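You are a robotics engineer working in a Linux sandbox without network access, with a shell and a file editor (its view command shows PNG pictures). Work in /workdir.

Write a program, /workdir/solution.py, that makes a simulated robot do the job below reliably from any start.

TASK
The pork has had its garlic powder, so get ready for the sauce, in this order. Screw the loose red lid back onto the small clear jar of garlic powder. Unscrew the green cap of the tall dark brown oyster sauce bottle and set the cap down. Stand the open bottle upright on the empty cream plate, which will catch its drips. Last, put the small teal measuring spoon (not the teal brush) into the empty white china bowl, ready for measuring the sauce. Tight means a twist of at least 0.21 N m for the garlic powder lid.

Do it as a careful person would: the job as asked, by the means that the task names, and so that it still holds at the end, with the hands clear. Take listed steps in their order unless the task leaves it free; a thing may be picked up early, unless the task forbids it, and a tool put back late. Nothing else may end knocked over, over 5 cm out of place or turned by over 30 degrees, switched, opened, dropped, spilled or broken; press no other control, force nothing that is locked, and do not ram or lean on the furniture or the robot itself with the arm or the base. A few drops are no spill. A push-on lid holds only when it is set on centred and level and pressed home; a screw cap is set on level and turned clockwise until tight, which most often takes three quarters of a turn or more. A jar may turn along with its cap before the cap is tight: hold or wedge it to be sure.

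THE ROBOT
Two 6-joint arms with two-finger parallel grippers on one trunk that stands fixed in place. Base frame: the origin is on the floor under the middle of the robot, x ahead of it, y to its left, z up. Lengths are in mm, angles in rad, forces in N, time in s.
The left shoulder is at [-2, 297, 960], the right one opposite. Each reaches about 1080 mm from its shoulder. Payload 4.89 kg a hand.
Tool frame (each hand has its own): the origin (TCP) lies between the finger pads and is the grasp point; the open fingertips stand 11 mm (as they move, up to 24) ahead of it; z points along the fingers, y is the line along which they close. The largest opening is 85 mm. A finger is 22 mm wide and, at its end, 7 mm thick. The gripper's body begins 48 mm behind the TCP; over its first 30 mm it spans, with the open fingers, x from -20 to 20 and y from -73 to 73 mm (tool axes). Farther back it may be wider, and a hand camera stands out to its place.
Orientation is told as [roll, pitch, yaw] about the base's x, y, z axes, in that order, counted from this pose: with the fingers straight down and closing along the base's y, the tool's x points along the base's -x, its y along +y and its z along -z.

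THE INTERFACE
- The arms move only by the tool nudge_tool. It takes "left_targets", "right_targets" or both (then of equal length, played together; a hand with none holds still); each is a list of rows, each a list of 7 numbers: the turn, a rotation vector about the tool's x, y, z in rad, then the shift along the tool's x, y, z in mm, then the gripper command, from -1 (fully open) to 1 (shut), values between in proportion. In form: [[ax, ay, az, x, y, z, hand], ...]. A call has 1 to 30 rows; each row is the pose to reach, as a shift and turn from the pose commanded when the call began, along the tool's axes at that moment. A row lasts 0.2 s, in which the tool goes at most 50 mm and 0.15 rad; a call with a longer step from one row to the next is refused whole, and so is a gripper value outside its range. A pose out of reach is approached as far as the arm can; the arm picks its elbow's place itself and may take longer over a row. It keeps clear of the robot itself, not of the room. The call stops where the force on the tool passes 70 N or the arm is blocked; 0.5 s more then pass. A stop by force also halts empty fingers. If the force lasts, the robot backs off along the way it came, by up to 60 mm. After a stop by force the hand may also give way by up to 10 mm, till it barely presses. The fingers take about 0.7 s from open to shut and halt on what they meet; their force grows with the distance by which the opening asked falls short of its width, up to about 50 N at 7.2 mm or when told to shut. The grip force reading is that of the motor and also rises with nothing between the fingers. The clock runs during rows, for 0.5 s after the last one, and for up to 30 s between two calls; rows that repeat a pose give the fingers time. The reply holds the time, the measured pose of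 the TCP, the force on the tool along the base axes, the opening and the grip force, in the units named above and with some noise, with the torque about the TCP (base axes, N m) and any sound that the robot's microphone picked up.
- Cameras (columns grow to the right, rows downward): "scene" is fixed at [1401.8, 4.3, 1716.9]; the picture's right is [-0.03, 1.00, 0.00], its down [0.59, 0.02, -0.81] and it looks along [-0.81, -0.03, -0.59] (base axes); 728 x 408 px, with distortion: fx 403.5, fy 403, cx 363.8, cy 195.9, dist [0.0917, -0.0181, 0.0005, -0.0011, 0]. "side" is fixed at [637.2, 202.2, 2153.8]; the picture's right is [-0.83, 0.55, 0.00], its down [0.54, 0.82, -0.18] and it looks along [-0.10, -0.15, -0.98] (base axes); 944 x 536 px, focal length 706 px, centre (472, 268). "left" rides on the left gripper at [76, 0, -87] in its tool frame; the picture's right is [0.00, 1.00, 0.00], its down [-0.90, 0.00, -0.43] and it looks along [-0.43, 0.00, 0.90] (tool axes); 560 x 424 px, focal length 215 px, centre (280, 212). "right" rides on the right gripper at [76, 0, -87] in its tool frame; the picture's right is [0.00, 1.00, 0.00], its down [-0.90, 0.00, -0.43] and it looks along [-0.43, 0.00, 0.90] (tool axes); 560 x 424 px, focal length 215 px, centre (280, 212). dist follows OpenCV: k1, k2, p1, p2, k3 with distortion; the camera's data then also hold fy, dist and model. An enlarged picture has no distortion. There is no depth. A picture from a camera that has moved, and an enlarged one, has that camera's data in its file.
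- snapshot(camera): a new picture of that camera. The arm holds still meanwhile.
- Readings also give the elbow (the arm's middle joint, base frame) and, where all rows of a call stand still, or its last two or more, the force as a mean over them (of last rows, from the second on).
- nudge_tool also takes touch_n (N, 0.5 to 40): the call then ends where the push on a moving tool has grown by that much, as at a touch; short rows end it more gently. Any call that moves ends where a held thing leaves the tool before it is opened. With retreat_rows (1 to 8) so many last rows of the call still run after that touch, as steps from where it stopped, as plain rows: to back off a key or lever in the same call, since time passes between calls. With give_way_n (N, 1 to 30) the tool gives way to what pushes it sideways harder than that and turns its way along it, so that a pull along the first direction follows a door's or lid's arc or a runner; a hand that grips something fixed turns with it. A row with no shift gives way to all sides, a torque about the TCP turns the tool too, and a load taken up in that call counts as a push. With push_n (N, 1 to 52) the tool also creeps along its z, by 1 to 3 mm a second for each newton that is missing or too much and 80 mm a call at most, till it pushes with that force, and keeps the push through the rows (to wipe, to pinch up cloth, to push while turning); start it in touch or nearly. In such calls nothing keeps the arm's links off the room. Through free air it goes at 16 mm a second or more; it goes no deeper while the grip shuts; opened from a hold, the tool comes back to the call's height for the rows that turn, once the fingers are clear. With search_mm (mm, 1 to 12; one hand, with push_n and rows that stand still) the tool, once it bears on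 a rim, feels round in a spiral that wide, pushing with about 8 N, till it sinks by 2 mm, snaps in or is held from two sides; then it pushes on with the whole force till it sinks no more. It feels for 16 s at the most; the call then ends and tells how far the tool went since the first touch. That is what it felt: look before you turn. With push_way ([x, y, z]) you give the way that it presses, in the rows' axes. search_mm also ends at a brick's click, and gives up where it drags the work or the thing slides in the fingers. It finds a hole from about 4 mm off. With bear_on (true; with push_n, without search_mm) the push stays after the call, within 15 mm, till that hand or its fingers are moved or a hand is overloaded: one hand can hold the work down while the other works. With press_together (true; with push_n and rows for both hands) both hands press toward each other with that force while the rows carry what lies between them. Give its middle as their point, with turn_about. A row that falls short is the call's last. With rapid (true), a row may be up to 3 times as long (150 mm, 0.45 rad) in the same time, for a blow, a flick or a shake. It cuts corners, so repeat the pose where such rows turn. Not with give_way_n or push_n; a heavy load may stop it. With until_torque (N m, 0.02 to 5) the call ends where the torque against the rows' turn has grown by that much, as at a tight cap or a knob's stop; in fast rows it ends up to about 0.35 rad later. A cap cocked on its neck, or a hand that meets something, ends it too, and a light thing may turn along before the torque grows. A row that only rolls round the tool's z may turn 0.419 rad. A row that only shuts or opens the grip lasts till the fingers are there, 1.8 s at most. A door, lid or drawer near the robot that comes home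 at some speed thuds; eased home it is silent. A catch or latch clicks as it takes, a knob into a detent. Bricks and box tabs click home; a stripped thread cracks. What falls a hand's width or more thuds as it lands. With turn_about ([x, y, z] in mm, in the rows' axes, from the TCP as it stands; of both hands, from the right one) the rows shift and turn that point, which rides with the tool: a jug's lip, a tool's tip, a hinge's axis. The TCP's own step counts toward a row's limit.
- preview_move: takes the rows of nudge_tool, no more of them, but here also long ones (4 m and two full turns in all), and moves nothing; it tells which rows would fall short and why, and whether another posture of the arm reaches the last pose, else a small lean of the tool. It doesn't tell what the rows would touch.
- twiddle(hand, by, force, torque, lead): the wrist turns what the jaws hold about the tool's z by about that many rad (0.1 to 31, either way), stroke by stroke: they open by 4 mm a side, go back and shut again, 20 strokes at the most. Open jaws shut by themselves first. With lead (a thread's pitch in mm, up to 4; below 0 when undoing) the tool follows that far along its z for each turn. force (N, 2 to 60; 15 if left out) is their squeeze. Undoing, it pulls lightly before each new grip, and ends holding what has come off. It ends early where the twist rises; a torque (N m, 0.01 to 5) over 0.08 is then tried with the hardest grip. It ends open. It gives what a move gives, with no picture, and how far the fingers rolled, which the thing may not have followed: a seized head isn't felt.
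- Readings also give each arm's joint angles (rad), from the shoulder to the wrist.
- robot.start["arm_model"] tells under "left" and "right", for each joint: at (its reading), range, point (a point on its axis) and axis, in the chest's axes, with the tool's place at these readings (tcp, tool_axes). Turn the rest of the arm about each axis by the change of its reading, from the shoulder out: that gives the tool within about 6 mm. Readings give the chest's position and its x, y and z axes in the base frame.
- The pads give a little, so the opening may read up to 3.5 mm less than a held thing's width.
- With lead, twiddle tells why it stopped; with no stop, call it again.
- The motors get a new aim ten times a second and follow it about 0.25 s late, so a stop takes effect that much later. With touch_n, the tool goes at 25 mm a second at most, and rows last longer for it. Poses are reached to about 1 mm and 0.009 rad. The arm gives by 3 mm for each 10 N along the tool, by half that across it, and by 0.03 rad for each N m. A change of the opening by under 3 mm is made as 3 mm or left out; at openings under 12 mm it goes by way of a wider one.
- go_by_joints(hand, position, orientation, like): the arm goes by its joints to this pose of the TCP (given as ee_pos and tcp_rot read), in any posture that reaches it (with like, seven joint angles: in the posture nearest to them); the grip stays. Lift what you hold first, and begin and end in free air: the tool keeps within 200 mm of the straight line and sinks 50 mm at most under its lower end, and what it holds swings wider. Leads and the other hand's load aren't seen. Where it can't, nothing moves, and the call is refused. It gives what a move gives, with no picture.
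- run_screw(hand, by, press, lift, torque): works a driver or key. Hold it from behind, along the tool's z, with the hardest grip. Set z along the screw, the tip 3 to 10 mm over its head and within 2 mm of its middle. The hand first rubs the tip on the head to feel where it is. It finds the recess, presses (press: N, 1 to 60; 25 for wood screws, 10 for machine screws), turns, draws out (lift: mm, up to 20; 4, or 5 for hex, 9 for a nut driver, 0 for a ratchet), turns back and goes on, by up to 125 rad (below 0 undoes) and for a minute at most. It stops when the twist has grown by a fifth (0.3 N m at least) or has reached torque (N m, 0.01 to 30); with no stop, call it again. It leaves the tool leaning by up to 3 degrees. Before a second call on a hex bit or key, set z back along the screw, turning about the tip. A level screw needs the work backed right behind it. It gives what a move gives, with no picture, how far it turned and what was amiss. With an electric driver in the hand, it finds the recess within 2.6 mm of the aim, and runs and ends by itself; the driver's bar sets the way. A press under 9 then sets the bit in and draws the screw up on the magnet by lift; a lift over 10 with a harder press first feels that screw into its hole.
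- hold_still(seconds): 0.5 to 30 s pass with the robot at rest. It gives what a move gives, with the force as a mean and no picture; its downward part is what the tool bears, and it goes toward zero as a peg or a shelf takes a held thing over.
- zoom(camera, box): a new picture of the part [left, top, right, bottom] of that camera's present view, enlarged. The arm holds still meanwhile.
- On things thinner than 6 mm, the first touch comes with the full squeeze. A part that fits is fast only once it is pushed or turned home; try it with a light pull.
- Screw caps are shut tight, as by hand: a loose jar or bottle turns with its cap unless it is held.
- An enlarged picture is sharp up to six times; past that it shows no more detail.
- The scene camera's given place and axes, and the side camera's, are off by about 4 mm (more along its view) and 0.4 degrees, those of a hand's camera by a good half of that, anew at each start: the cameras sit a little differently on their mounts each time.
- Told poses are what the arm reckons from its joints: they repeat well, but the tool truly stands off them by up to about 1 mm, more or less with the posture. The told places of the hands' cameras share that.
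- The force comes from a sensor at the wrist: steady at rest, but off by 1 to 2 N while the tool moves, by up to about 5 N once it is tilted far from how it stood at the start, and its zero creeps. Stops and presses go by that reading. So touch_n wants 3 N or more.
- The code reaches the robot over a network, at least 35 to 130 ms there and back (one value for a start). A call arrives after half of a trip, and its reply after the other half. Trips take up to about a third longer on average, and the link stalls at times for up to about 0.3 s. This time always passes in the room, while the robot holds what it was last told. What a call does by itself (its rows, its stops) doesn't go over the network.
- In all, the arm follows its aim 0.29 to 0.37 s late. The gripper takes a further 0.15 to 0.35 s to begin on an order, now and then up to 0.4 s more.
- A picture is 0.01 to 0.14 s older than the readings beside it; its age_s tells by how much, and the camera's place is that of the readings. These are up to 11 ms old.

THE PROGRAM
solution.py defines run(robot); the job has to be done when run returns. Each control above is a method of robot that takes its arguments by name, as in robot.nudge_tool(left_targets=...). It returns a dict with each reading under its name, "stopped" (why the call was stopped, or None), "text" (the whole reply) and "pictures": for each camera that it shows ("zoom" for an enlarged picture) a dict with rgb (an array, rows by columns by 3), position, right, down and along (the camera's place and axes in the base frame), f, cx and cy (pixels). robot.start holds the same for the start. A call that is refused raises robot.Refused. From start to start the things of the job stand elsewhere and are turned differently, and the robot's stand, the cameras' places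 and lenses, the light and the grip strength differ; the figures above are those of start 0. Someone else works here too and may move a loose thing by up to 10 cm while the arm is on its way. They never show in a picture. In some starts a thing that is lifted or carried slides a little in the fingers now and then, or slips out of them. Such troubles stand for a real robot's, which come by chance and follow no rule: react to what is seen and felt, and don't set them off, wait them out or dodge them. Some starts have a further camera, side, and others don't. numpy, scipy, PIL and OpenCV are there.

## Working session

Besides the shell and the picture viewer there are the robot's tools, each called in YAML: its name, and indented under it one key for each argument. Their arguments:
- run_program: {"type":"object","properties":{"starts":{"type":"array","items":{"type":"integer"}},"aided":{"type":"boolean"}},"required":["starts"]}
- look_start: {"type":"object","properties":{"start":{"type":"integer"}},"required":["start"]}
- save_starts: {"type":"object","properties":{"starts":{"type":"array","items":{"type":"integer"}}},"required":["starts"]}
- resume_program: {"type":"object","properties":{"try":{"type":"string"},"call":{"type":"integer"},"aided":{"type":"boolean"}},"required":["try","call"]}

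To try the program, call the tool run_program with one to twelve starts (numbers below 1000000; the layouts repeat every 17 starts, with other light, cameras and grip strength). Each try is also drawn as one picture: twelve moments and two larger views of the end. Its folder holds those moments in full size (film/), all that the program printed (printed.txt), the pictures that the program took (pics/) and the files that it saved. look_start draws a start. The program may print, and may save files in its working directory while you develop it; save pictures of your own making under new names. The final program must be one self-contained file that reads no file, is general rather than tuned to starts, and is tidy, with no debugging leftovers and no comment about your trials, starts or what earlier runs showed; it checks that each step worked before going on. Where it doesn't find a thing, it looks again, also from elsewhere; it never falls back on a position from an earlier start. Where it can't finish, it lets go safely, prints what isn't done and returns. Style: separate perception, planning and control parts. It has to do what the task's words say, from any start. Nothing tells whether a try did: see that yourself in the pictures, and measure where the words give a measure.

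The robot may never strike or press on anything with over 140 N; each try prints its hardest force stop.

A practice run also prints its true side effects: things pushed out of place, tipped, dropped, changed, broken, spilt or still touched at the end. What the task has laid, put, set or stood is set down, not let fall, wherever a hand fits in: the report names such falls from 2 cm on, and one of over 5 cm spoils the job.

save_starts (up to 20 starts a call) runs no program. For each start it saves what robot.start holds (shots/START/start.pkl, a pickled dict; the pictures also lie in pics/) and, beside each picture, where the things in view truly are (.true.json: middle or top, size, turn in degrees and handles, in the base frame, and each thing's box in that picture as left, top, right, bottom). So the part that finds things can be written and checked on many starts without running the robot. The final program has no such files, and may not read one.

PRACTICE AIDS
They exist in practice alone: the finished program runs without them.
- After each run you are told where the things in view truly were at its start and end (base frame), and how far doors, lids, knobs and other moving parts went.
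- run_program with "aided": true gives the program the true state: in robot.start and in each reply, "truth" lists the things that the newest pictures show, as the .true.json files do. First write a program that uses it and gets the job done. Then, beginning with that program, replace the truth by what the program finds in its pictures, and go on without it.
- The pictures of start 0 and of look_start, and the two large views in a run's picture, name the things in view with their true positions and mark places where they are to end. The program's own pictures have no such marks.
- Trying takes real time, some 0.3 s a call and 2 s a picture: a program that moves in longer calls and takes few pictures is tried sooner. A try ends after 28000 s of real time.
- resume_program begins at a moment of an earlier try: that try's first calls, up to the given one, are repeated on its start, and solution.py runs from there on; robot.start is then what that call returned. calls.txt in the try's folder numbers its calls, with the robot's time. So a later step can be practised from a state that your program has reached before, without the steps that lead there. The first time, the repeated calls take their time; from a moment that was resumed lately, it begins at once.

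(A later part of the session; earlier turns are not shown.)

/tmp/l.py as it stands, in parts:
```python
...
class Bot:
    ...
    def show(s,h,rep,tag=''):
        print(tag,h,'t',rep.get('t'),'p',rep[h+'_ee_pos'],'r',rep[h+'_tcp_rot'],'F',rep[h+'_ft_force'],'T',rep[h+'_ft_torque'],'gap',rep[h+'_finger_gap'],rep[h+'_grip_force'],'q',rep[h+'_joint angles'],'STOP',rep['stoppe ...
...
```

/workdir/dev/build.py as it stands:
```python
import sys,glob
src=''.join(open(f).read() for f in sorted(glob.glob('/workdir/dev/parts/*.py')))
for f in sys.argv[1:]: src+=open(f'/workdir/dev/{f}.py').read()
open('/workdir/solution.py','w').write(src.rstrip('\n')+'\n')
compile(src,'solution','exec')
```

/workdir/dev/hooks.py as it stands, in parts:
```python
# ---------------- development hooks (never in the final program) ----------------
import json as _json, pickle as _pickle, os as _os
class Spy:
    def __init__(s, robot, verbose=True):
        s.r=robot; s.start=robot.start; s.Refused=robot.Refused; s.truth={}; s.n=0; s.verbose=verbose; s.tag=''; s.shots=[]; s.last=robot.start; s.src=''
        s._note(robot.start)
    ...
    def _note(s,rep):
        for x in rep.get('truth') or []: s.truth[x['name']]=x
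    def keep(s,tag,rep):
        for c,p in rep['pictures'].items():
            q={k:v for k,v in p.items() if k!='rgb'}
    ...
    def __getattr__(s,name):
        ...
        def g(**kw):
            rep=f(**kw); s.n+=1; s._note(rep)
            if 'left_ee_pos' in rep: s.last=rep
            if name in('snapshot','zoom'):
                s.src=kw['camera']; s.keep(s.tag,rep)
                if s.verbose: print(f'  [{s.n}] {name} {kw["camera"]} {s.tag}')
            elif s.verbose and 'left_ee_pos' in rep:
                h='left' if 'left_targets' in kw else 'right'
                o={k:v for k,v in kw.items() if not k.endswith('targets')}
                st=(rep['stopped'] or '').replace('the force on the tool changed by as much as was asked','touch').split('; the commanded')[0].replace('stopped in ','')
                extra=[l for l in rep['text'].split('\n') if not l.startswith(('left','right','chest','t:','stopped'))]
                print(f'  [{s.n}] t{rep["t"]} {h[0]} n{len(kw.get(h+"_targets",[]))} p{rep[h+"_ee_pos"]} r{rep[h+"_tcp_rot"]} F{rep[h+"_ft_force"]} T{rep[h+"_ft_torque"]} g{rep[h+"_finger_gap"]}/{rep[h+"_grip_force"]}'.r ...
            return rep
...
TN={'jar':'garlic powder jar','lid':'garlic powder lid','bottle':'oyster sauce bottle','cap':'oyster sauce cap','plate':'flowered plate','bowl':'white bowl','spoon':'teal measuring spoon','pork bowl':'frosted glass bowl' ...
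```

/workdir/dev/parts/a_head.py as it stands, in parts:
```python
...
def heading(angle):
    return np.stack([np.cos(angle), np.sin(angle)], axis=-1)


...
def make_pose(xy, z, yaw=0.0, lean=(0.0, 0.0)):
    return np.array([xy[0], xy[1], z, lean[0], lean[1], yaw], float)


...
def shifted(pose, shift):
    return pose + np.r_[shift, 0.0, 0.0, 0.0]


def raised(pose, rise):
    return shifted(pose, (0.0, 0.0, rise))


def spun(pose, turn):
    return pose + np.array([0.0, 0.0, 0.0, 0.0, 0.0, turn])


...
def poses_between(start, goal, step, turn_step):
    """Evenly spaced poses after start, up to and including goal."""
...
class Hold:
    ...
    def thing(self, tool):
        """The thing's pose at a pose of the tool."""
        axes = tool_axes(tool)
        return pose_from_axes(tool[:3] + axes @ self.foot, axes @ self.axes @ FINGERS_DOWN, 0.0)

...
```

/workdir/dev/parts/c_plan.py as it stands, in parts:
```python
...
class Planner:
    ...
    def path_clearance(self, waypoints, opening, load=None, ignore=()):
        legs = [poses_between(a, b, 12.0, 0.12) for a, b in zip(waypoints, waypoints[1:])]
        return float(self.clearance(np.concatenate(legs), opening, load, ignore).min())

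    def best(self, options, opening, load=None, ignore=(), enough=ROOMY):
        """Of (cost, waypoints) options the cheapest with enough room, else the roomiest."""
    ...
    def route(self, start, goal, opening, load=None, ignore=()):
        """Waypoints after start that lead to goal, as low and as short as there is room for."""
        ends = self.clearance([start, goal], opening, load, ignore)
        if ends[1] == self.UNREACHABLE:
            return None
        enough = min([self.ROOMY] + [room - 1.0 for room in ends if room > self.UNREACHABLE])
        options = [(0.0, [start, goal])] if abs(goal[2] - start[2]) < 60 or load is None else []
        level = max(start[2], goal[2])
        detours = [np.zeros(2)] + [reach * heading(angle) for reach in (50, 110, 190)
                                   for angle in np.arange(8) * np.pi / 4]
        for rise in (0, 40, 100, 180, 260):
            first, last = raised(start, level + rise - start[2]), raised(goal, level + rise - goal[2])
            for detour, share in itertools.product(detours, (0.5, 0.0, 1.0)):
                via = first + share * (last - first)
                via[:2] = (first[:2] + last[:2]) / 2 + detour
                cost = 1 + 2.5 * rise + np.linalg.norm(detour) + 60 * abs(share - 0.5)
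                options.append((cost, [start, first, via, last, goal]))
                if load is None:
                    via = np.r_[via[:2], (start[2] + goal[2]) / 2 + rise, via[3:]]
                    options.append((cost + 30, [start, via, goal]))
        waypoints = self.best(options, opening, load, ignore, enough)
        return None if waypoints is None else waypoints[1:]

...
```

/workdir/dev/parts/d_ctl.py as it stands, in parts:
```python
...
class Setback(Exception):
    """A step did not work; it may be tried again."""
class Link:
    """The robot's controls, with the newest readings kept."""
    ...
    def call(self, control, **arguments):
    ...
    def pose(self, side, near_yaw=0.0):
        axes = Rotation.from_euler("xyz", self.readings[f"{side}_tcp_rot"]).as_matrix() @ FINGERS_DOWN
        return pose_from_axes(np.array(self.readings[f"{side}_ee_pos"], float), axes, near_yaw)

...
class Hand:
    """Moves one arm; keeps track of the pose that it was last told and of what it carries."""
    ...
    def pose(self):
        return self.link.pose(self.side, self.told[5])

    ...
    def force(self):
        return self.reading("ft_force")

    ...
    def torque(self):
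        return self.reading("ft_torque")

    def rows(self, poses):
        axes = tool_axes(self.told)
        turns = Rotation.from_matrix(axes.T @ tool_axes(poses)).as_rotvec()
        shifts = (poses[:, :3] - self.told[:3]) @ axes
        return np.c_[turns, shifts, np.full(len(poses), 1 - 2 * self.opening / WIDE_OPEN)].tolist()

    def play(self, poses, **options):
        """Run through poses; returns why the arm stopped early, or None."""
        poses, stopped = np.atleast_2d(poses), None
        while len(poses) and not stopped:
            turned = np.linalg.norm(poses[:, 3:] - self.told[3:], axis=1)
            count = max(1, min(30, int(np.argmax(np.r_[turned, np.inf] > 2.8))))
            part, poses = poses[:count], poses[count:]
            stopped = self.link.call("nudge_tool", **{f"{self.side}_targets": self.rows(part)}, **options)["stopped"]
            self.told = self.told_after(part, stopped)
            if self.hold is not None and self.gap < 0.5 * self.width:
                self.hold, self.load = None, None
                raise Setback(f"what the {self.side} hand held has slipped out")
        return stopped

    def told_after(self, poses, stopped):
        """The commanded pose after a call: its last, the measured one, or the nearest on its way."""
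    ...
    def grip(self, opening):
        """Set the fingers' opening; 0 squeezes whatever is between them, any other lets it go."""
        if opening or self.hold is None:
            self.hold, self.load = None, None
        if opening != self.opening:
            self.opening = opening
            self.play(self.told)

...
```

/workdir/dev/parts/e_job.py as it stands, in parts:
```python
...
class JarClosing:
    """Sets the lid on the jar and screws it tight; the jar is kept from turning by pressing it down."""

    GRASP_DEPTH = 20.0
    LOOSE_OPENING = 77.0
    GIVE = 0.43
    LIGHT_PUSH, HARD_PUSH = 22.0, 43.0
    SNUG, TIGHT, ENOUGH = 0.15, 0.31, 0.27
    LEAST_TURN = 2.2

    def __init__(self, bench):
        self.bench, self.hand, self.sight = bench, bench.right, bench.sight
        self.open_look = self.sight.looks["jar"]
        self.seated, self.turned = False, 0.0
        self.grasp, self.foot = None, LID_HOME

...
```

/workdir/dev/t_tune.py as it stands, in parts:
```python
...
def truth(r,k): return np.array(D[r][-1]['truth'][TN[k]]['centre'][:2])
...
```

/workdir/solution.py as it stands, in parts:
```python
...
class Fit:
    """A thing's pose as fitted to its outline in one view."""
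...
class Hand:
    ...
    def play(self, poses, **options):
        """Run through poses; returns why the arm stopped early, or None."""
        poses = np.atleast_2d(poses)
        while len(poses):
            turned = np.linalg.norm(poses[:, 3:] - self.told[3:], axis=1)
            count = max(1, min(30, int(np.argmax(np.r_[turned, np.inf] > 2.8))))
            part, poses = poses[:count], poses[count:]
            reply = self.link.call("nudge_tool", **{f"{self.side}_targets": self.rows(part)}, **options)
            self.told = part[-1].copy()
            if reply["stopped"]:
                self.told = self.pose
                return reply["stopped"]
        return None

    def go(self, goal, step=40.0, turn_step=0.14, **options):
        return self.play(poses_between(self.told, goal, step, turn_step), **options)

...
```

View /workdir/view/m.png

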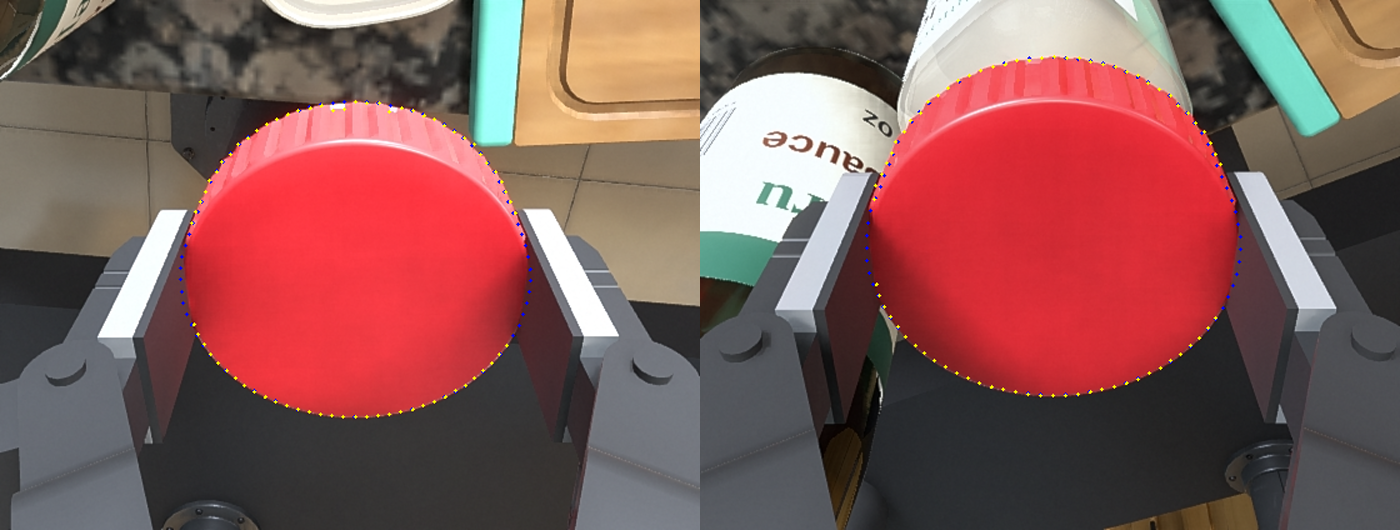

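```bash
cd /workdir/dev; python3 - <<'E'
s=open('hooks.py').read()
s=s.replace("import json as _json, pickle as _pickle, os as _os\n","import json as _json, pickle as _pickle, os as _os\n_LOG=open('log.txt','w')\ndef log(*a): print(*a,file=_LOG,flush=True)\n")
s=s.replace("if s.verbose: print(f'  [{s.n}] {name}","if s.verbose: log(f'  [{s.n}] {name}").replace("                print(f'  [{s.n}] t{rep","                log(f'  [{s.n}] t{rep")
s=s.replace("""        for x in rep.get('truth') or []: s.truth[x['name']]=x""","""        for x in rep.get('truth') or []:
            o=s.truth.get(x['name']); s.truth[x['name']]=x
            if o and 'centre' in o and np.linalg.norm(np.subtract(o['centre'],x['centre']))>2.5: log('     truth',x['name'],o['centre'],'->',x['centre'],{k:v for k,v in x.items() if k in('tilt','yaw')})""")
open('hooks.py','w').write(s)
E
cat > dev_run.py <<'E'

_run=run
def run(robot):
    import traceback
    spy=Spy(robot); G=globals()
    def tr(name):
        t=spy.truth.get(TN.get(name,'')); return None if t is None else np.array(t['centre'])
    def wrap(cls,meth,show):
        f=getattr(cls,meth) if cls else G[meth]
        def g(*a,**k):
            spy.tag=meth+' '+' '.join(x for x in a if isinstance(x,str))
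            r=f(*a,**k)
            try: log('##',meth,str(show(a,r)).replace('array','').replace('np.float64',''))
            except Exception as e: log('## show failed',meth,e)
            return r
        if cls: setattr(cls,meth,g)
        else: G[meth]=g
    np.set_printoptions(precision=2,suppress=True,linewidth=200)
    last={}
    _fit=Fit.__init__
    def fit(s,*a,**k): _fit(s,*a,**k); last['sup']=round(float(s.support),2)
    Fit.__init__=fit
    wrap(Sight,'measure',lambda a,r:(a[1],r,'sup',last['sup'],'truth',tr(a[1]),'mount',a[0].mount[:3]))
    wrap(Sight,'held',lambda a,r:r and (r.foot,r.axes[:,2]*57.3,'sup',last['sup'],'lid',r.thing(a[0].link.pose('right'))[:3],tr('lid')))
    wrap(Sight,'watch',lambda a,r:{k:v.round().tolist() for k,v in a[0].places.items() if v is not None})
    wrap(Bench,'survey',lambda a,r:{k:(v-tr(k)[:2]).round().tolist() if tr(k) is not None else v for k,v in a[0].places.items()})
    wrap(Bench,'search',lambda a,r:(a[1],a[0].places[a[1]],tr(a[1])))
    wrap(Bench,'set_down',lambda a,r:r)
    wrap(JarClosing,'contact_side',lambda a,r:r)
    wrap(JarClosing,'turn',lambda a,r:(r,round(np.degrees(a[0].turned))))
    wrap(JarClosing,'wring',lambda a,r:(r,round(np.degrees(a[0].turned))))
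    wrap(SpoonPlacing,'locate',lambda a,r:(r,tr('spoon'),a[0].bench.places.get('brush')))
    wrap(Planner,'spoon_grasp',lambda a,r:(r[1],a[0].path_clearance(r,26)))
    wrap(Planner,'spoon_release',lambda a,r:(r[1],a[0].path_clearance(r,26)))
    wrap(None,'find_band',lambda a,r:(r,tr('bottle')))
    wrap(None,'teal_area',lambda a,r:r)
    _init=Setback.__init__
    def init(s,*a): print(f'!! [{spy.n}]',*a); log('!! SETBACK',*a); _init(s,*a)
    Setback.__init__=init
    try: _run(spy)
    except Exception: print(traceback.format_exc()); log(traceback.format_exc())
    print('calls',spy.n,'t',spy.last['t'])
E
python3 build.py hooks dev_run
```

```text
(no output)
```

run_program:
  starts: [17]
  aided: true

```text
start 17: the program ran to its end; ended at 157 s after 94 calls; force stops 0; side effects: oyster sauce/cap is still touched; picture: runs/014_start17/film.png
truly, at the start (base frame, mm): garlic powder jar middle [485.0, -65.0, 970.0], turned 105.0 degrees; oyster sauce bottle middle [469.0, 41.0, 1061.0], turned -1.0 degrees; flowered plate middle [750.0, 230.0, 926.0], turned 90.0 degrees; teal measuring spoon middle [854.0, -283.0, 917.0], turned 1.0 degrees; white bowl middle [825.0, 10.0, 957.0], turned 90.0 degrees; oyster sauce cap middle [469.0, 41.0, 1204.0], turned -1.0 degrees
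truly, at the end (base frame, mm): garlic powder jar middle [485.0, -65.0, 970.0], turned 109.0 degrees; oyster sauce bottle middle [469.0, 41.0, 1061.0], turned -1.0 degrees; flowered plate middle [750.0, 230.0, 926.0], turned 90.0 degrees; teal measuring spoon middle [854.0, -283.0, 917.0], turned 1.0 degrees; white bowl middle [825.0, 10.0, 957.0], turned 90.0 degrees; oyster sauce cap middle [591.0, -130.0, 1297.0], turned -136.0 degrees; garlic powder lid middle [485.0, -65.0, 1021.0], turned -27.0 degrees; frosted glass bowl middle [624.0, -330.0, 992.0], turned 90.0 degrees; cutting board middle [566.0, -322.0, 922.0], turned 98.0 degrees
!! [82] no clear way for the right hand
!! [84] no clear way for the right hand
!! [85] no clear way for the right hand
!! [86] no clear way for the right hand
!! [87] no clear way for the right hand
Not done: setting the cap down; standing the bottle on the plate; putting the spoon into the bowl (no clear way for the right hand).
!! [88] no clear way for the right hand
!! [89] no clear way for the right hand
calls 94 t 157.1
```

```bash
cd /workdir; sed -n '25,200p' runs/014_start17/log.txt | cut -c1-230
```

```text
## measure ('lid', ([659.43,  -9.83, 914.  ,   0.  ,   0.  ,   0.07]), 'sup', 1.1, 'truth', ([660., -10., 922.]), 'mount', ([-1.46, -0.77, -2.15]))
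     truth egg roll [1030.0, -113.0, 932.0] -> [1030.0, -23.0, 932.0] {'yaw': -177.0, 'tilt': 8}
     truth egg roll [1030.0, -23.0, 932.0] -> [1030.0, 22.0, 932.0] {'yaw': -174.0, 'tilt': 8}
     truth egg roll [1030.0, 22.0, 932.0] -> [1030.0, -68.0, 932.0] {'yaw': -180.0, 'tilt': 8}
     truth egg roll [1030.0, -68.0, 932.0] -> [1030.0, -113.0, 932.0] {'yaw': 177.0, 'tilt': 8}
  [12] t20.7 r n20 p[660.5 -8.0 1029.7] r[0.0 0.0 0.35] F[-0.7 0.3 -0.6] T[-0.04 -0.09 0.0] g85.3/0.1   
     truth egg roll [1030.0, -113.0, 932.0] -> [1030.0, -23.0, 932.0] {'yaw': -177.0, 'tilt': 8}
     truth egg roll [1030.0, -23.0, 932.0] -> [1030.0, 22.0, 932.0] {'yaw': -174.0, 'tilt': 8}
     truth egg roll [1030.0, 22.0, 932.0] -> [1030.0, -68.0, 932.0] {'yaw': -180.0, 'tilt': 8}
     truth egg roll [1030.0, -68.0, 932.0] -> [1030.0, -113.0, 932.0] {'yaw': 177.0, 'tilt': 8}
  [13] t21.6 r n1 p[660.5 -8.0 1029.6] r[0.0 0.0 0.217] F[-0.4 -0.3 -0.2] T[0.04 -0.05 0.0] g85.3/0.1   
     truth egg roll [1030.0, -113.0, 932.0] -> [1030.0, -23.0, 932.0] {'yaw': -177.0, 'tilt': 8}
     truth egg roll [1030.0, -23.0, 932.0] -> [1030.0, 22.0, 932.0] {'yaw': -174.0, 'tilt': 8}
     truth egg roll [1030.0, 22.0, 932.0] -> [1030.0, -68.0, 932.0] {'yaw': -180.0, 'tilt': 8}
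     truth egg roll [1030.0, -68.0, 932.0] -> [1030.0, -113.0, 932.0] {'yaw': 177.0, 'tilt': 8}
  [14] zoom right measure lid
## measure ('lid', ([658.93, -10.03, 914.  ,   0.  ,   0.  ,  -0.01]), 'sup', 1.06, 'truth', ([660., -10., 922.]), 'mount', ([-0.94,  0.58, -2.91]))
     truth egg roll [1030.0, -113.0, 932.0] -> [1030.0, -23.0, 932.0] {'yaw': -177.0, 'tilt': 8}
     truth egg roll [1030.0, -23.0, 932.0] -> [1030.0, 22.0, 932.0] {'yaw': -174.0, 'tilt': 8}
     truth egg roll [1030.0, 22.0, 932.0] -> [1030.0, -68.0, 932.0] {'yaw': -180.0, 'tilt': 8}
     truth egg roll [1030.0, -68.0, 932.0] -> [1030.0, -113.0, 932.0] {'yaw': 177.0, 'tilt': 8}
  [15] snapshot right watch 
     truth egg roll [1030.0, -113.0, 932.0] -> [1030.0, -23.0, 932.0] {'yaw': -177.0, 'tilt': 8}
     truth egg roll [1030.0, -23.0, 932.0] -> [1030.0, 22.0, 932.0] {'yaw': -174.0, 'tilt': 8}
     truth egg roll [1030.0, 22.0, 932.0] -> [1030.0, -68.0, 932.0] {'yaw': -180.0, 'tilt': 8}
     truth egg roll [1030.0, -68.0, 932.0] -> [1030.0, -113.0, 932.0] {'yaw': 177.0, 'tilt': 8}
  [16] snapshot scene watch 
     truth egg roll [1030.0, -113.0, 932.0] -> [1030.0, -23.0, 932.0] {'yaw': -177.0, 'tilt': 8}
     truth egg roll [1030.0, -23.0, 932.0] -> [1030.0, 22.0, 932.0] {'yaw': -174.0, 'tilt': 8}
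     truth egg roll [1030.0, 22.0, 932.0] -> [1030.0, -68.0, 932.0] {'yaw': -180.0, 'tilt': 8}
     truth egg roll [1030.0, -68.0, 932.0] -> [1030.0, -113.0, 932.0] {'yaw': 177.0, 'tilt': 8}
  [17] snapshot side watch 
## watch {'lid': [659.0, -10.0], 'bottle': [470.0, 41.0], 'jar': [487.0, -63.0], 'plate': [752.0, 232.0], 'bowl': [829.0, 11.0], 'pork bowl': [628.0, -326.0]}
     truth egg roll [1030.0, -113.0, 932.0] -> [1030.0, -23.0, 932.0] {'yaw': -177.0, 'tilt': 8}
     truth egg roll [1030.0, -23.0, 932.0] -> [1030.0, 22.0, 932.0] {'yaw': -174.0, 'tilt': 8}
     truth egg roll [1030.0, 22.0, 932.0] -> [1030.0, -68.0, 932.0] {'yaw': -180.0, 'tilt': 8}
     truth egg roll [1030.0, -68.0, 932.0] -> [1030.0, -113.0, 932.0] {'yaw': 177.0, 'tilt': 8}
  [18] t23.9 r n1 p[658.0 -9.8 1029.9] r[0.0 0.0 0.218] F[-0.2 -0.1 -0.3] T[0.03 -0.01 0.0] g85.3/0.1   
     truth egg roll [1030.0, -113.0, 932.0] -> [1030.0, -23.0, 932.0] {'yaw': -177.0, 'tilt': 8}
     truth egg roll [1030.0, -23.0, 932.0] -> [1030.0, 22.0, 932.0] {'yaw': -174.0, 'tilt': 8}
     truth egg roll [1030.0, 22.0, 932.0] -> [1030.0, -68.0, 932.0] {'yaw': -180.0, 'tilt': 8}
     truth egg roll [1030.0, -68.0, 932.0] -> [1030.0, -113.0, 932.0] {'yaw': 177.0, 'tilt': 8}
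  [19] zoom right measure lid
## measure ('lid', ([658.86,  -9.81, 914.  ,   0.  ,   0.  ,   0.  ]), 'sup', 1.1, 'truth', ([660., -10., 922.]), 'mount', ([-0.94,  0.58, -2.91]))
     truth egg roll [1030.0, -113.0, 932.0] -> [1030.0, -23.0, 932.0] {'yaw': -177.0, 'tilt': 8}
     truth egg roll [1030.0, -23.0, 932.0] -> [1030.0, 22.0, 932.0] {'yaw': -174.0, 'tilt': 8}
     truth egg roll [1030.0, 22.0, 932.0] -> [1030.0, -68.0, 932.0] {'yaw': -180.0, 'tilt': 8}
     truth egg roll [1030.0, -68.0, 932.0] -> [1030.0, -113.0, 932.0] {'yaw': 177.0, 'tilt': 8}
  [20] t25.1 r n2 p[658.5 -9.8 978.8] r[0.0 0.0 0.218] F[0.0 -0.1 0.2] T[0.02 0.02 0.01] g85.3/0.1   
     truth egg roll [1030.0, -113.0, 932.0] -> [1030.0, -23.0, 932.0] {'yaw': -177.0, 'tilt': 8}
     truth egg roll [1030.0, -23.0, 932.0] -> [1030.0, 22.0, 932.0] {'yaw': -174.0, 'tilt': 8}
     truth egg roll [1030.0, 22.0, 932.0] -> [1030.0, -68.0, 932.0] {'yaw': -180.0, 'tilt': 8}
     truth egg roll [1030.0, -68.0, 932.0] -> [1030.0, -113.0, 932.0] {'yaw': 177.0, 'tilt': 8}
  [21] zoom right measure lid
## measure ('lid', ([658.78,  -9.95, 914.  ,   0.  ,   0.  ,   0.  ]), 'sup', 1.09, 'truth', ([660., -10., 922.]), 'mount', ([-0.94,  0.58, -2.91]))
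     truth egg roll [1030.0, -113.0, 932.0] -> [1030.0, -23.0, 932.0] {'yaw': -177.0, 'tilt': 8}
     truth egg roll [1030.0, -23.0, 932.0] -> [1030.0, 22.0, 932.0] {'yaw': -174.0, 'tilt': 8}
     truth egg roll [1030.0, 22.0, 932.0] -> [1030.0, -68.0, 932.0] {'yaw': -180.0, 'tilt': 8}
     truth egg roll [1030.0, -68.0, 932.0] -> [1030.0, -113.0, 932.0] {'yaw': 177.0, 'tilt': 8}
  [22] t28.4 r n12 p[658.4 -9.7 933.8] r[0.0 0.0 0.218] F[0.1 -0.1 -0.4] T[0.03 0.02 0.01] g85.3/0.1 {'touch_n': 5.0}  
     truth egg roll [1030.0, -113.0, 932.0] -> [1030.0, -23.0, 932.0] {'yaw': -177.0, 'tilt': 8}
     truth egg roll [1030.0, -23.0, 932.0] -> [1030.0, 22.0, 932.0] {'yaw': -174.0, 'tilt': 8}
     truth egg roll [1030.0, 22.0, 932.0] -> [1030.0, -68.0, 932.0] {'yaw': -180.0, 'tilt': 8}
     truth egg roll [1030.0, -68.0, 932.0] -> [1030.0, -113.0, 932.0] {'yaw': 177.0, 'tilt': 8}
  [23] t30.6 r n1 p[658.3 -9.7 933.7] r[0.0 0.0 0.218] F[0.3 -0.2 -0.4] T[0.02 0.05 0.02] g63.2/45.6   
     truth garlic powder lid [660.0, -10.0, 922.0] -> [660.0, -10.0, 944.0] {'yaw': 90.0, 'tilt': 0}
     truth egg roll [1030.0, -113.0, 932.0] -> [1030.0, -23.0, 932.0] {'yaw': -177.0, 'tilt': 8}
     truth egg roll [1030.0, -23.0, 932.0] -> [1030.0, 22.0, 932.0] {'yaw': -174.0, 'tilt': 8}
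     truth egg roll [1030.0, 22.0, 932.0] -> [1030.0, -68.0, 932.0] {'yaw': -180.0, 'tilt': 8}
     truth egg roll [1030.0, -68.0, 932.0] -> [1030.0, -113.0, 932.0] {'yaw': 177.0, 'tilt': 8}
  [24] t31.7 r n2 p[658.3 -9.5 955.7] r[0.0 0.0 0.218] F[-0.3 0.0 -0.8] T[0.01 -0.03 -0.01] g63.2/45.4   
     truth garlic powder lid [660.0, -10.0, 944.0] -> [427.0, -79.0, 1063.0] {'yaw': -112.0, 'tilt': 0}
  [25] t37.1 r n23 p[428.2 -79.1 1074.7] r[0.0 0.002 2.976] F[0.0 -0.3 -0.5] T[0.06 0.01 0.0] g63.2/46.0   
     truth garlic powder lid [427.0, -79.0, 1063.0] -> [420.0, -70.0, 1063.0] {'yaw': -96.0, 'tilt': 0}
  [26] t38.2 r n2 p[420.6 -70.2 1074.6] r[0.002 0.002 -3.033] F[0.0 -0.6 -0.7] T[0.09 -0.01 0.0] g63.2/45.3   
  [27] zoom right measure jar
## measure ('jar', ([483.6 , -65.56, 914.  ,   0.  ,   0.  ,   0.26]), 'sup', 1.01, 'truth', ([485., -65., 970.]), 'mount', ([-0.95,  0.56, -2.72]))
  [28] zoom right held 
## held (([-2.18,  1.05, 19.7 ]), ([ -0. ,  -0. , -57.3]), 'sup', 0.74, 'lid', ([ 418.59,  -71.51, 1054.9 ]), ([ 420.,  -71., 1063.]))
     truth garlic powder lid [420.0, -71.0, 1063.0] -> [485.0, -65.0, 1046.0] {'yaw': -130.0, 'tilt': 0}
  [29] t41.0 r n8 p[485.9 -65.8 1057.5] r[0.004 0.0 2.655] F[-0.2 0.0 -0.1] T[0.01 -0.01 0.01] g63.2/45.2   
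  [30] zoom right held 
## held (([-2.24,  0.72, 19.7 ]), ([ -0. ,  -0. , -57.3]), 'sup', 0.77, 'lid', ([ 483.55,  -65.46, 1037.81]), ([ 485.,  -65., 1046.]))
     truth garlic powder lid [485.0, -65.0, 1046.0] -> [485.0, -65.0, 1039.0] {'yaw': -130.0, 'tilt': 0}
  [31] t42.2 r n2 p[485.7 -65.6 1050.8] r[0.004 0.0 2.655] F[0.0 -0.2 -0.6] T[0.03 0.0 0.01] g63.2/45.7   
  [32] t43.7 r n4 p[485.6 -65.6 1050.7] r[0.004 0.0 2.655] F[-0.1 -0.2 -0.4] T[0.03 -0.01 0.01] g63.2/45.9   
     truth garlic powder lid [485.0, -65.0, 1039.0] -> [485.0, -65.0, 1024.0] {'yaw': -130.0, 'tilt': 0}
  [33] t45.6 r n6 p[485.7 -65.7 1035.7] r[0.004 0.0 2.655] F[-0.1 0.0 0.4] T[-0.02 0.04 0.01] g63.2/45.7 {'touch_n': 4.0} row 6 (right hand): touch 
  [34] t46.7 r n2 p[485.8 -65.6 1035.6] r[0.004 0.0 2.655] F[-1.8 -1.8 19.9] T[-0.06 0.24 0.02] g63.2/46.0   
  [35] t47.6 r n1 p[485.8 -65.6 1035.6] r[0.004 0.0 2.655] F[-1.6 -1.3 19.1] T[-0.09 0.15 0.01] g63.2/45.8   
  [36] t52.6 r n21 p[483.6 -66.3 1034.4] r[0.0 -0.003 0.653] F[2.5 0.2 17.4] T[0.1 0.17 0.03] g63.2/44.8 {'until_torque': 0.15}  
## turn (False, 115)
  [37] t53.7 r n2 p[481.8 -67.3 1034.8] r[-0.003 0.003 0.651] F[-0.1 -0.1 -2.1] T[0.03 0.0 0.01] g63.2/46.1   
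  [38] t55.0 r n1 p[481.6 -66.9 1036.0] r[-0.003 0.003 0.651] F[-0.3 0.2 -0.7] T[-0.02 -0.02 0.0] g76.8/0.1   
  [39] t58.7 r n15 p[483.0 -65.6 1036.3] r[-0.002 0.0 2.653] F[-0.2 0.0 -0.8] T[0.0 -0.03 -0.02] g76.8/0.1   
  [40] t60.9 r n1 p[483.0 -65.5 1036.6] r[0.0 0.0 2.653] F[-0.8 0.1 2.1] T[-0.01 -0.08 0.0] g63.9/45.6   
  [41] t62.0 r n2 p[483.1 -65.4 1036.5] r[0.0 0.002 2.653] F[-2.5 -1.7 22.1] T[-0.13 0.19 -0.01] g63.9/45.9   
  [42] t67.5 r n21 p[483.9 -65.5 1035.3] r[0.0 0.0 0.656] F[-1.8 -0.9 20.0] T[-0.09 0.18 0.06] g63.9/46.0 {'until_torque': 0.15}  
## turn (False, 229)
  [43] t68.6 r n2 p[483.8 -65.6 1035.6] r[0.0 0.0 0.653] F[0.0 -0.1 -0.4] T[0.02 0.01 0.01] g63.9/45.7   
  [44] t69.9 r n1 p[483.8 -65.6 1035.8] r[0.0 0.0 0.653] F[-0.2 0.0 -0.5] T[0.0 -0.03 0.01] g77.5/0.1   
  [45] t73.6 r n15 p[483.8 -65.3 1035.9] r[0.004 -0.004 2.655] F[0.0 -0.3 -1.0] T[0.04 0.01 0.0] g77.5/0.1   
  [46] t75.6 r n1 p[483.8 -65.2 1036.1] r[0.004 -0.002 2.655] F[-0.1 -0.2 -1.1] T[0.03 0.0 0.0] g63.2/45.0   
  [47] t76.8 r n2 p[483.8 -65.3 1036.0] r[0.002 -0.002 2.655] F[-1.3 0.3 19.1] T[-0.06 0.2 0.0] g63.2/45.8   
  [48] t78.5 r n21 p[483.9 -65.3 1035.8] r[0.004 -0.002 2.246] F[-0.6 -0.2 0.6] T[0.0 -0.11 -0.01] g63.2/45.9 {'until_torque': 0.15} row 6 (right hand): the torque grew by the amount asked 
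## turn (True, 252)
  [49] t80.0 r n4 p[483.8 -65.3 1035.8] r[0.004 -0.002 2.255] F[-0.8 0.1 -0.3] T[0.0 -0.05 -0.01] g63.2/45.9   
  [50] t81.6 r n4 p[483.9 -65.1 1035.6] r[0.004 0.0 2.255] F[-4.6 -3.2 39.3] T[-0.18 0.4 0.0] g63.2/45.4   
  [51] t83.1 r n18 p[484.6 -65.4 1035.7] r[0.005 -0.002 2.171] F[-0.9 0.0 1.4] T[0.0 0.04 -0.01] g63.2/45.2 {'until_torque': 0.31} row 4 (right hand): the torque grew by the amount asked 
## turn (True, 257)
## wring (True, 257)
  [52] t84.0 r n1 p[484.0 -65.1 1035.6] r[0.004 0.0 2.175] F[0.6 -0.2 -0.1] T[-0.01 0.01 0.0] g63.2/45.6   
  [53] t85.4 r n1 p[483.9 -65.1 1035.6] r[0.004 0.0 2.175] F[0.1 0.1 -0.3] T[-0.01 0.02 0.0] g77.2/0.0   
  [54] t86.7 r n3 p[483.9 -64.8 1080.6] r[0.002 0.0 2.175] F[0.1 -0.3 -0.9] T[0.05 0.02 -0.02] g77.2/0.0   
  [55] zoom right measure jar
## measure ('jar', ([ 482.59,  -64.87, 1013.  ,    0.  ,    0.  ,    0.  ]), 'sup', 1.06, 'truth', ([485., -65., 970.]), 'mount', ([-0.95,  0.56, -2.72]))
  [56] t88.1 r n1 p[484.0 -64.8 1080.5] r[0.004 0.0 2.175] F[0.2 -0.3 -0.9] T[0.04 0.03 -0.01] g85.3/0.0   
  [57] snapshot right watch 
  [58] snapshot scene watch 
  [59] snapshot side watch 
## watch {'bottle': [470.0, 41.0], 'jar': [483.0, -65.0], 'plate': [752.0, 232.0], 'bowl': [829.0, 11.0], 'pork bowl': [628.0, -326.0]}
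  [60] t93.2 r n17 p[445.5 23.7 1259.2] r[-0.002 -0.005 0.621] F[-0.1 -0.7 -0.7] T[0.12 0.0 0.0] g85.3/0.0   
  [61] zoom right measure bottle
## measure ('bottle', ([ 468.36,   41.11, 1197.  ,    0.  ,    0.  ,    0.  ]), 'sup', 1.0, 'truth', ([ 469.,   41., 1061.]), 'mount', ([-0.95,  0.56, -2.72]))
  [62] t96.3 l n11 p[376.5 80.5 1147.4] r[0.003 -1.126 -0.407] F[1.7 0.5 0.8] T[0.0 0.19 -0.14] g85.3/0.1   
  [63] zoom right measure bottle
## measure ('bottle', ([ 468.3 ,   41.11, 1197.  ,    0.  ,    0.  ,    0.  ]), 'sup', 0.99, 'truth', ([ 469.,   41., 1061.]), 'mount', ([-0.95,  0.56, -2.72]))
  [64] t101.5 l n22 p[467.4 41.0 1100.4] r[0.003 -1.126 -0.408] F[1.7 0.7 0.4] T[-0.06 0.13 -0.15] g85.3/0.0 {'touch_n': 6.0}  
  [65] t103.7 l n1 p[467.7 41.9 1100.6] r[0.0 -1.127 -0.403] F[1.2 2.6 0.4] T[-0.02 0.08 -0.09] g68.0/45.8   
  [66] t104.6 r n1 p[443.6 24.1 1259.2] r[-0.002 -0.005 0.623] F[-0.1 -0.3 -0.6] T[0.06 -0.01 0.0] g85.3/0.1   
  [67] zoom right measure bottle
## measure ('bottle', ([ 468.46,   41.42, 1197.  ,    0.  ,    0.  ,    0.  ]), 'sup', 1.07, 'truth', ([ 469.,   41., 1061.]), 'mount', ([-0.95,  0.56, -2.72]))
  [68] t107.7 r n11 p[468.3 42.4 1252.1] r[0.002 -0.005 -0.872] F[-0.3 -0.6 -0.6] T[0.09 -0.04 0.0] g85.3/0.2   
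  [69] t109.0 r n1 p[468.1 42.4 1252.2] r[0.002 -0.005 -0.872] F[-0.4 -0.3 -0.5] T[0.05 -0.03 0.0] g58.1/0.1   
  [70] t111.5 r n9 p[467.8 42.6 1217.6] r[0.002 -0.005 -0.872] F[0.3 -0.1 -0.3] T[0.02 0.05 0.01] g58.1/0.1 {'touch_n': 6.0}  
  [71] t113.7 r n1 p[468.4 41.4 1217.7] r[0.0 -0.005 -0.874] F[-0.5 -0.6 2.4] T[0.0 -0.01 -0.05] g40.5/44.6   
  [72] t119.3 r n23 p[468.7 40.9 1219.5] r[0.002 0.002 1.89] F[1.4 -4.0 1.9] T[-0.01 -0.01 -0.05] g40.5/44.1   
  [73] t120.4 r n2 p[468.7 41.0 1219.6] r[0.004 0.003 2.128] F[1.6 -3.8 2.3] T[0.0 0.01 -0.06] g40.5/44.9   
  [74] t121.6 r n8 p[468.9 41.0 1219.6] r[0.004 0.002 2.129] F[0.2 -1.3 -1.2] T[-0.17 0.06 -0.01] g40.5/45.1 {'touch_n': 6.0} row 3 (right hand): touch 
  [75] t123.1 r n1 p[468.4 42.2 1219.9] r[-0.004 -0.002 2.131] F[-0.3 -0.1 -0.9] T[0.02 -0.02 -0.01] g58.5/0.0   
  [76] t127.8 r n20 p[468.6 41.6 1219.3] r[-0.003 0.0 -0.598] F[0.0 -0.3 -0.8] T[0.04 0.01 -0.01] g58.5/0.0   
  [77] t129.0 r n2 p[468.6 41.6 1219.3] r[-0.004 0.0 -0.871] F[-0.3 0.3 -0.5] T[-0.03 -0.03 -0.01] g58.5/0.1   
  [78] t131.2 r n1 p[468.6 41.5 1219.4] r[-0.005 0.0 -0.873] F[-0.2 0.6 -0.7] T[-0.06 -0.05 -0.01] g40.8/45.4   
  [79] t136.5 r n23 p[468.7 41.4 1220.4] r[0.004 0.0 1.889] F[0.3 -0.7 -0.3] T[0.04 0.01 -0.01] g40.8/45.1   
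  [80] t137.6 r n2 p[468.7 41.4 1220.4] r[0.002 0.002 2.128] F[0.0 0.0 -0.9] T[0.01 0.02 -0.01] g40.8/44.3   
     truth oyster sauce cap [469.0, 41.0, 1207.0] -> [468.0, 42.0, 1231.0] {'yaw': -14.0, 'tilt': 0}
  [81] t139.9 r n8 p[468.0 41.6 1244.5] r[0.002 0.002 2.128] F[-0.2 0.2 -0.7] T[-0.02 -0.01 -0.02] g40.8/44.6 {'touch_n': 6.0}  
  [82] snapshot scene set_down 
!! SETBACK no clear way for the right hand
     truth oyster sauce cap [468.0, 42.0, 1231.0] -> [468.0, 42.0, 1281.0] {'yaw': -14.0, 'tilt': 0}
  [83] t142.1 r n4 p[468.4 41.6 1294.3] r[0.002 0.002 2.128] F[-0.2 0.1 -1.1] T[-0.02 -0.01 -0.01] g40.8/44.9   
  [84] snapshot scene set_down 
!! SETBACK no clear way for the right hand
  [85] snapshot scene set_down 
!! SETBACK no clear way for the right hand
  [86] snapshot scene set_down 
!! SETBACK no clear way for the right hand
  [87] snapshot scene set_down 
!! SETBACK no clear way for the right hand
  [88] snapshot scene set_down 
!! SETBACK no clear way for the right hand
  [89] snapshot scene set_down 
!! SETBACK no clear way for the right hand
  [90] t146.8 l n3 p[467.5 42.1 1100.7] r[-0.002 -1.129 -0.403] F[1.8 0.5 0.7] T[-0.07 0.08 -0.17] g68.0/45.2 {'touch_n': 5.0} row 3 (left hand): touch 
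  [91] t148.3 l n1 p[467.5 42.1 1100.7] r[-0.002 -1.129 -0.403] F[1.9 0.9 0.1] T[-0.06 0.11 -0.19] g85.3/0.0   
  [92] t150.2 l n6 p[371.8 83.2 1149.6] r[-0.002 -1.129 -0.403] F[1.8 1.0 0.1] T[-0.07 0.1 -0.21] g85.3/0.0   
  [93] t153.2 l n11 p[378.9 380.1 1331.4] r[-0.002 0.0 0.0] F[-0.2 -0.1 -0.2] T[0.02 -0.02 -0.01] g85.3/0.2   
     truth oyster sauce cap [469.0, 42.0, 1281.0] -> [591.0, -130.0, 1297.0] {'yaw': -136.0, 'tilt': 0}
  [94] t157.1 r n16 p[590.2 -130.3 1309.8] r[-0.001 0.0 0.002] F[-0.1 0.2 -0.5] T[-0.03 -0.01 -0.02] g40.8/44.7   
```

```bash
cd /workdir/dev; python3 - <<'E'
s=open('hooks.py').read()
s=s.replace("if o and 'centre' in o and np","if o and 'centre' in o and x['name']!='egg roll' and np")
open('hooks.py','w').write(s)
p='parts/c_plan.py'; s=open(p).read()
old=s[s.index("        options = [(0.0, [start, goal])] if"):s.index("        waypoints = self.best(options, opening, load, ignore, enough)")]
new='''        options = [(0.0, [start, goal])]
        level = max(start[2], goal[2])
        detours = [np.zeros(2)] + [reach * heading(angle) for reach in (50, 110, 190)
                                   for angle in np.arange(8) * np.pi / 4]
        for rise, detour, share in itertools.product((0, 40, 100, 180, 260), detours, (0.5, 0.0, 1.0)):
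            first, last = raised(start, level + rise - start[2]), raised(goal, level + rise - goal[2])
            via = first + share * (last - first)
            via[:2] = (first[:2] + last[:2]) / 2 + detour
            cost = 1 + 2.5 * rise + np.linalg.norm(detour) + 60 * abs(share - 0.5)
            options += [(cost, [start, first, via, last, goal]), (cost + 15, [start, first, via, goal]),
                        (cost + 30, [start, raised(via, -abs(goal[2] - start[2]) / 2), goal])]
'''
s=s.replace(old,new); open(p,'w').write(s)
E
cat > x_tight.py <<'E'
def run(robot):
    spy=Spy(robot); link=Link(spy); h=Hand(link,'right',None); h.opening=0
    p=h.told.copy()
    def show(tag): 
        T=spy.truth; print(tag,round(np.degrees(h.pose[5]-p[5]),1),'Tz',h.torque[2],'Fz',h.force[2],'lid',T.get(TN['lid'],{}).get('yaw'),'jar',T.get(TN['jar'],{}).get('yaw'),[l for l in link.readings['text'].split('\n') if 'sound' in l or 'crack' in l])
    link.call('snapshot',camera='right')
    q=raised(p,-22); h.go(q,5.); show('press')
    for i in range(1,7): h.go(spun(q,0.025*i)); show('ccw')
    for i in range(5,-12,-1): h.go(spun(q,0.03*i)); show('cw')
    for i in range(-10,0): h.go(spun(q,0.03*i)); show('ccw')
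    h.go(make_pose(p,p[2],h.told[5]),5.); h.grip(77); h.go(raised(h.told,60))
    # what happens out of reach
    r=link.call('nudge_tool',right_targets=h.rows(poses_between(h.told,shifted(h.told,(600,0,250)),45,.1))); print(r['text'])
    r=link.call('nudge_tool',right_targets=[[0,0,0,0,0,0,-1]]); print(r['right_ee_pos'],r['stopped'])
    r=link.call('nudge_tool',right_targets=[[0,0,0,0,0,-0,-1],[0,0,0,0,0,20,-1]]); print(r['right_ee_pos'],r['stopped'])
E
python3 build.py hooks x_tight
```

```text
(no output)
```

resume_program:
  try: "014_start17"
  call: 51
  aided: true

```text
start 17: the program ran to its end; ended at 124 s after 41 calls; force stops 0; side effects: none; picture: runs/015_start17/film.png
truly, at the start (base frame, mm): garlic powder jar middle [485.0, -65.0, 970.0], turned 105.0 degrees; oyster sauce bottle middle [469.0, 41.0, 1061.0], turned -1.0 degrees; flowered plate middle [750.0, 230.0, 926.0], turned 90.0 degrees; teal measuring spoon middle [854.0, -283.0, 917.0], turned 1.0 degrees; white bowl middle [825.0, 10.0, 957.0], turned 90.0 degrees; oyster sauce cap middle [469.0, 41.0, 1204.0], turned -1.0 degrees
truly, at the end (base frame, mm): garlic powder jar middle [485.0, -65.0, 970.0], turned 104.0 degrees; oyster sauce bottle middle [469.0, 41.0, 1061.0], turned -1.0 degrees; flowered plate middle [750.0, 230.0, 926.0], turned 90.0 degrees; teal measuring spoon middle [854.0, -283.0, 917.0], turned 1.0 degrees; white bowl middle [825.0, 10.0, 957.0], turned 90.0 degrees; oyster sauce cap middle [469.0, 41.0, 1204.0], turned -1.0 degrees; garlic powder lid middle [485.0, -65.0, 1021.0], turned -29.0 degrees; frosted glass bowl middle [624.0, -330.0, 992.0], turned 90.0 degrees; egg roll middle [1030.0, -68.0, 932.0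], turned -180.0 degrees; egg roll middle [1030.0, -23.0, 932.0], turned -177.0 degrees; egg roll middle [1030.0, -113.0, 932.0], turned 177.0 degrees; egg roll middle [1030.0, 22.0, 932.0], turned -174.0 degrees; steel tray middle [1030.0, -20.0, 923.0], turned 90.0 degrees; cutting board middle [566.0, -322.0, 922.0], turned 98.0 degrees
 []
ccw 2.1 Tz -0.34 Fz 48.9 lid -25.0 jar 109.0 []
ccw 3.6 Tz -0.34 Fz 48.7 lid -23.0 jar 110.0 []
ccw 5.1 Tz -0.32 Fz 48.8 lid -22.0 jar 110.0 []
ccw 6.8 Tz -0.31 Fz 48.7 lid -20.0 jar 110.0 []
ccw 7.8 Tz -0.3 Fz 48.5 lid -19.0 jar 111.0 []
cw 8.1 Tz -0.19 Fz 48.7 lid -19.0 jar 111.0 []
cw 7.6 Tz 0.24 Fz 48.2 lid -19.0 jar 111.0 []
cw 5.9 Tz 0.25 Fz 48.3 lid -21.0 jar 111.0 []
cw 4.0 Tz 0.29 Fz 48.6 lid -23.0 jar 110.0 []
cw 2.5 Tz 0.29 Fz 48.4 lid -24.0 jar 110.0 []
cw 0.6 Tz 0.34 Fz 48.4 lid -26.0 jar 110.0 []
cw -0.8 Tz 0.34 Fz 48.7 lid -28.0 jar 110.0 []
cw -2.7 Tz 0.35 Fz 48.4 lid -30.0 jar 109.0 []
cw -4.2 Tz 0.36 Fz 48.4 lid -31.0 jar 109.0 []
cw -6.2 Tz 0.37 Fz 48.6 lid -33.0 jar 108.0 []
cw -7.9 Tz 0.38 Fz 48.4 lid -35.0 jar 108.0 []
cw -9.3 Tz 0.34 Fz 48.7 lid -36.0 jar 108.0 []
cw -10.9 Tz 0.49 Fz 48.4 lid -38.0 jar 107.0 []
cw -12.5 Tz 0.59 Fz 48.7 lid -39.0 jar 106.0 []
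cw -14.3 Tz 0.64 Fz 47.7 lid -41.0 jar 104.0 []
cw -15.8 Tz 0.62 Fz 48.2 lid -43.0 jar 102.0 []
cw -17.9 Tz 0.59 Fz 48.3 lid -45.0 jar 100.0 []
ccw -17.8 Tz -0.15 Fz 47.6 lid -45.0 jar 100.0 []
ccw -16.3 Tz -0.43 Fz 48.0 lid -43.0 jar 101.0 []
ccw -14.5 Tz -0.42 Fz 47.9 lid -41.0 jar 101.0 []
ccw -13.1 Tz -0.43 Fz 48.6 lid -40.0 jar 101.0 []
ccw -11.2 Tz -0.41 Fz 47.7 lid -38.0 jar 102.0 []
ccw -9.3 Tz -0.42 Fz 47.8 lid -36.0 jar 102.0 []
ccw -7.6 Tz -0.42 Fz 47.7 lid -35.0 jar 103.0 []
ccw -6.1 Tz -0.41 Fz 47.7 lid -33.0 jar 103.0 []
ccw -4.1 Tz -0.33 Fz 47.8 lid -31.0 jar 103.0 []
ccw -2.6 Tz -0.35 Fz 48.0 lid -30.0 jar 104.0 []
t: 121.9
left_ee_pos: [380.1, 380.2, 1330.2]
left_tcp_rot: [-0.002, 0.0, 0.0]
left_ft_force: [-0.5, -0.1, 0.7]
left_ft_torque: [0.01, -0.07, 0.02]
left_finger_gap: 85.3
left_grip_force: 0.0
left_joint angles: [-0.305, -0.33, 0.0, 1.335, 1.004, 1.571, -0.305]
left_elbow: [-69.0, 371.9, 1361.9]
right_ee_pos: [744.3, -65.7, 1202.7]
right_tcp_rot: [-0.004, 0.0, 2.138]
right_ft_force: [-0.2, -0.5, -0.4]
right_ft_torque: [0.07, 0.0, -0.01]
right_finger_gap: 77.2
right_grip_force: 0.1
right_joint angles: [0.304, 0.911, 0.0, 0.054, 0.969, 1.571, -1.834]
right_elbow: [378.2, -313.3, 1220.9]
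right hand out of reach, approached as far as the arm can: row 7 (row 7: joint 3 at its end (1 is at the shoulder); short by 23.0 mm and 0.0 rad)
right joints allow a turn about the tool's z of: [4.887, -1.222]
chest position: [-0.0, -0.2, 959.9]
chest axes: [[1.0, 0.0, 0.0001], [0.0, 1.0, 0.0], [-0.0001, 0.0, 1.0]]
[744.0, -65.7, 1203.0] None
[743.3, -65.1, 1183.5] None
```

```bash
cd /workdir/dev
python3 - <<'E'
p='parts/d_ctl.py'; s=open(p).read()
s=s.replace('''            stopped = self.link.call("nudge_tool", **{f"{self.side}_targets": self.rows(part)}, **options)["stopped"]
            self.told = self.told_after(part, stopped)
''','''            reply = self.link.call("nudge_tool", **{f"{self.side}_targets": self.rows(part)}, **options)
            stopped = reply["stopped"]
            self.told = self.pose if "short by" in reply["text"] else self.told_after(part, stopped)
''')
open(p,'w').write(s)
p='parts/e_job.py'; s=open(p).read()
s=s.replace("SNUG, TIGHT, ENOUGH = 0.15, 0.31, 0.27","SNUG, TIGHT, ENOUGH = 0.15, 0.33, 0.28").replace("22.0, 43.0","22.0, 42.0")
open(p,'w').write(s)
E
python3 build.py hooks dev_run
```

```text
(no output)
```

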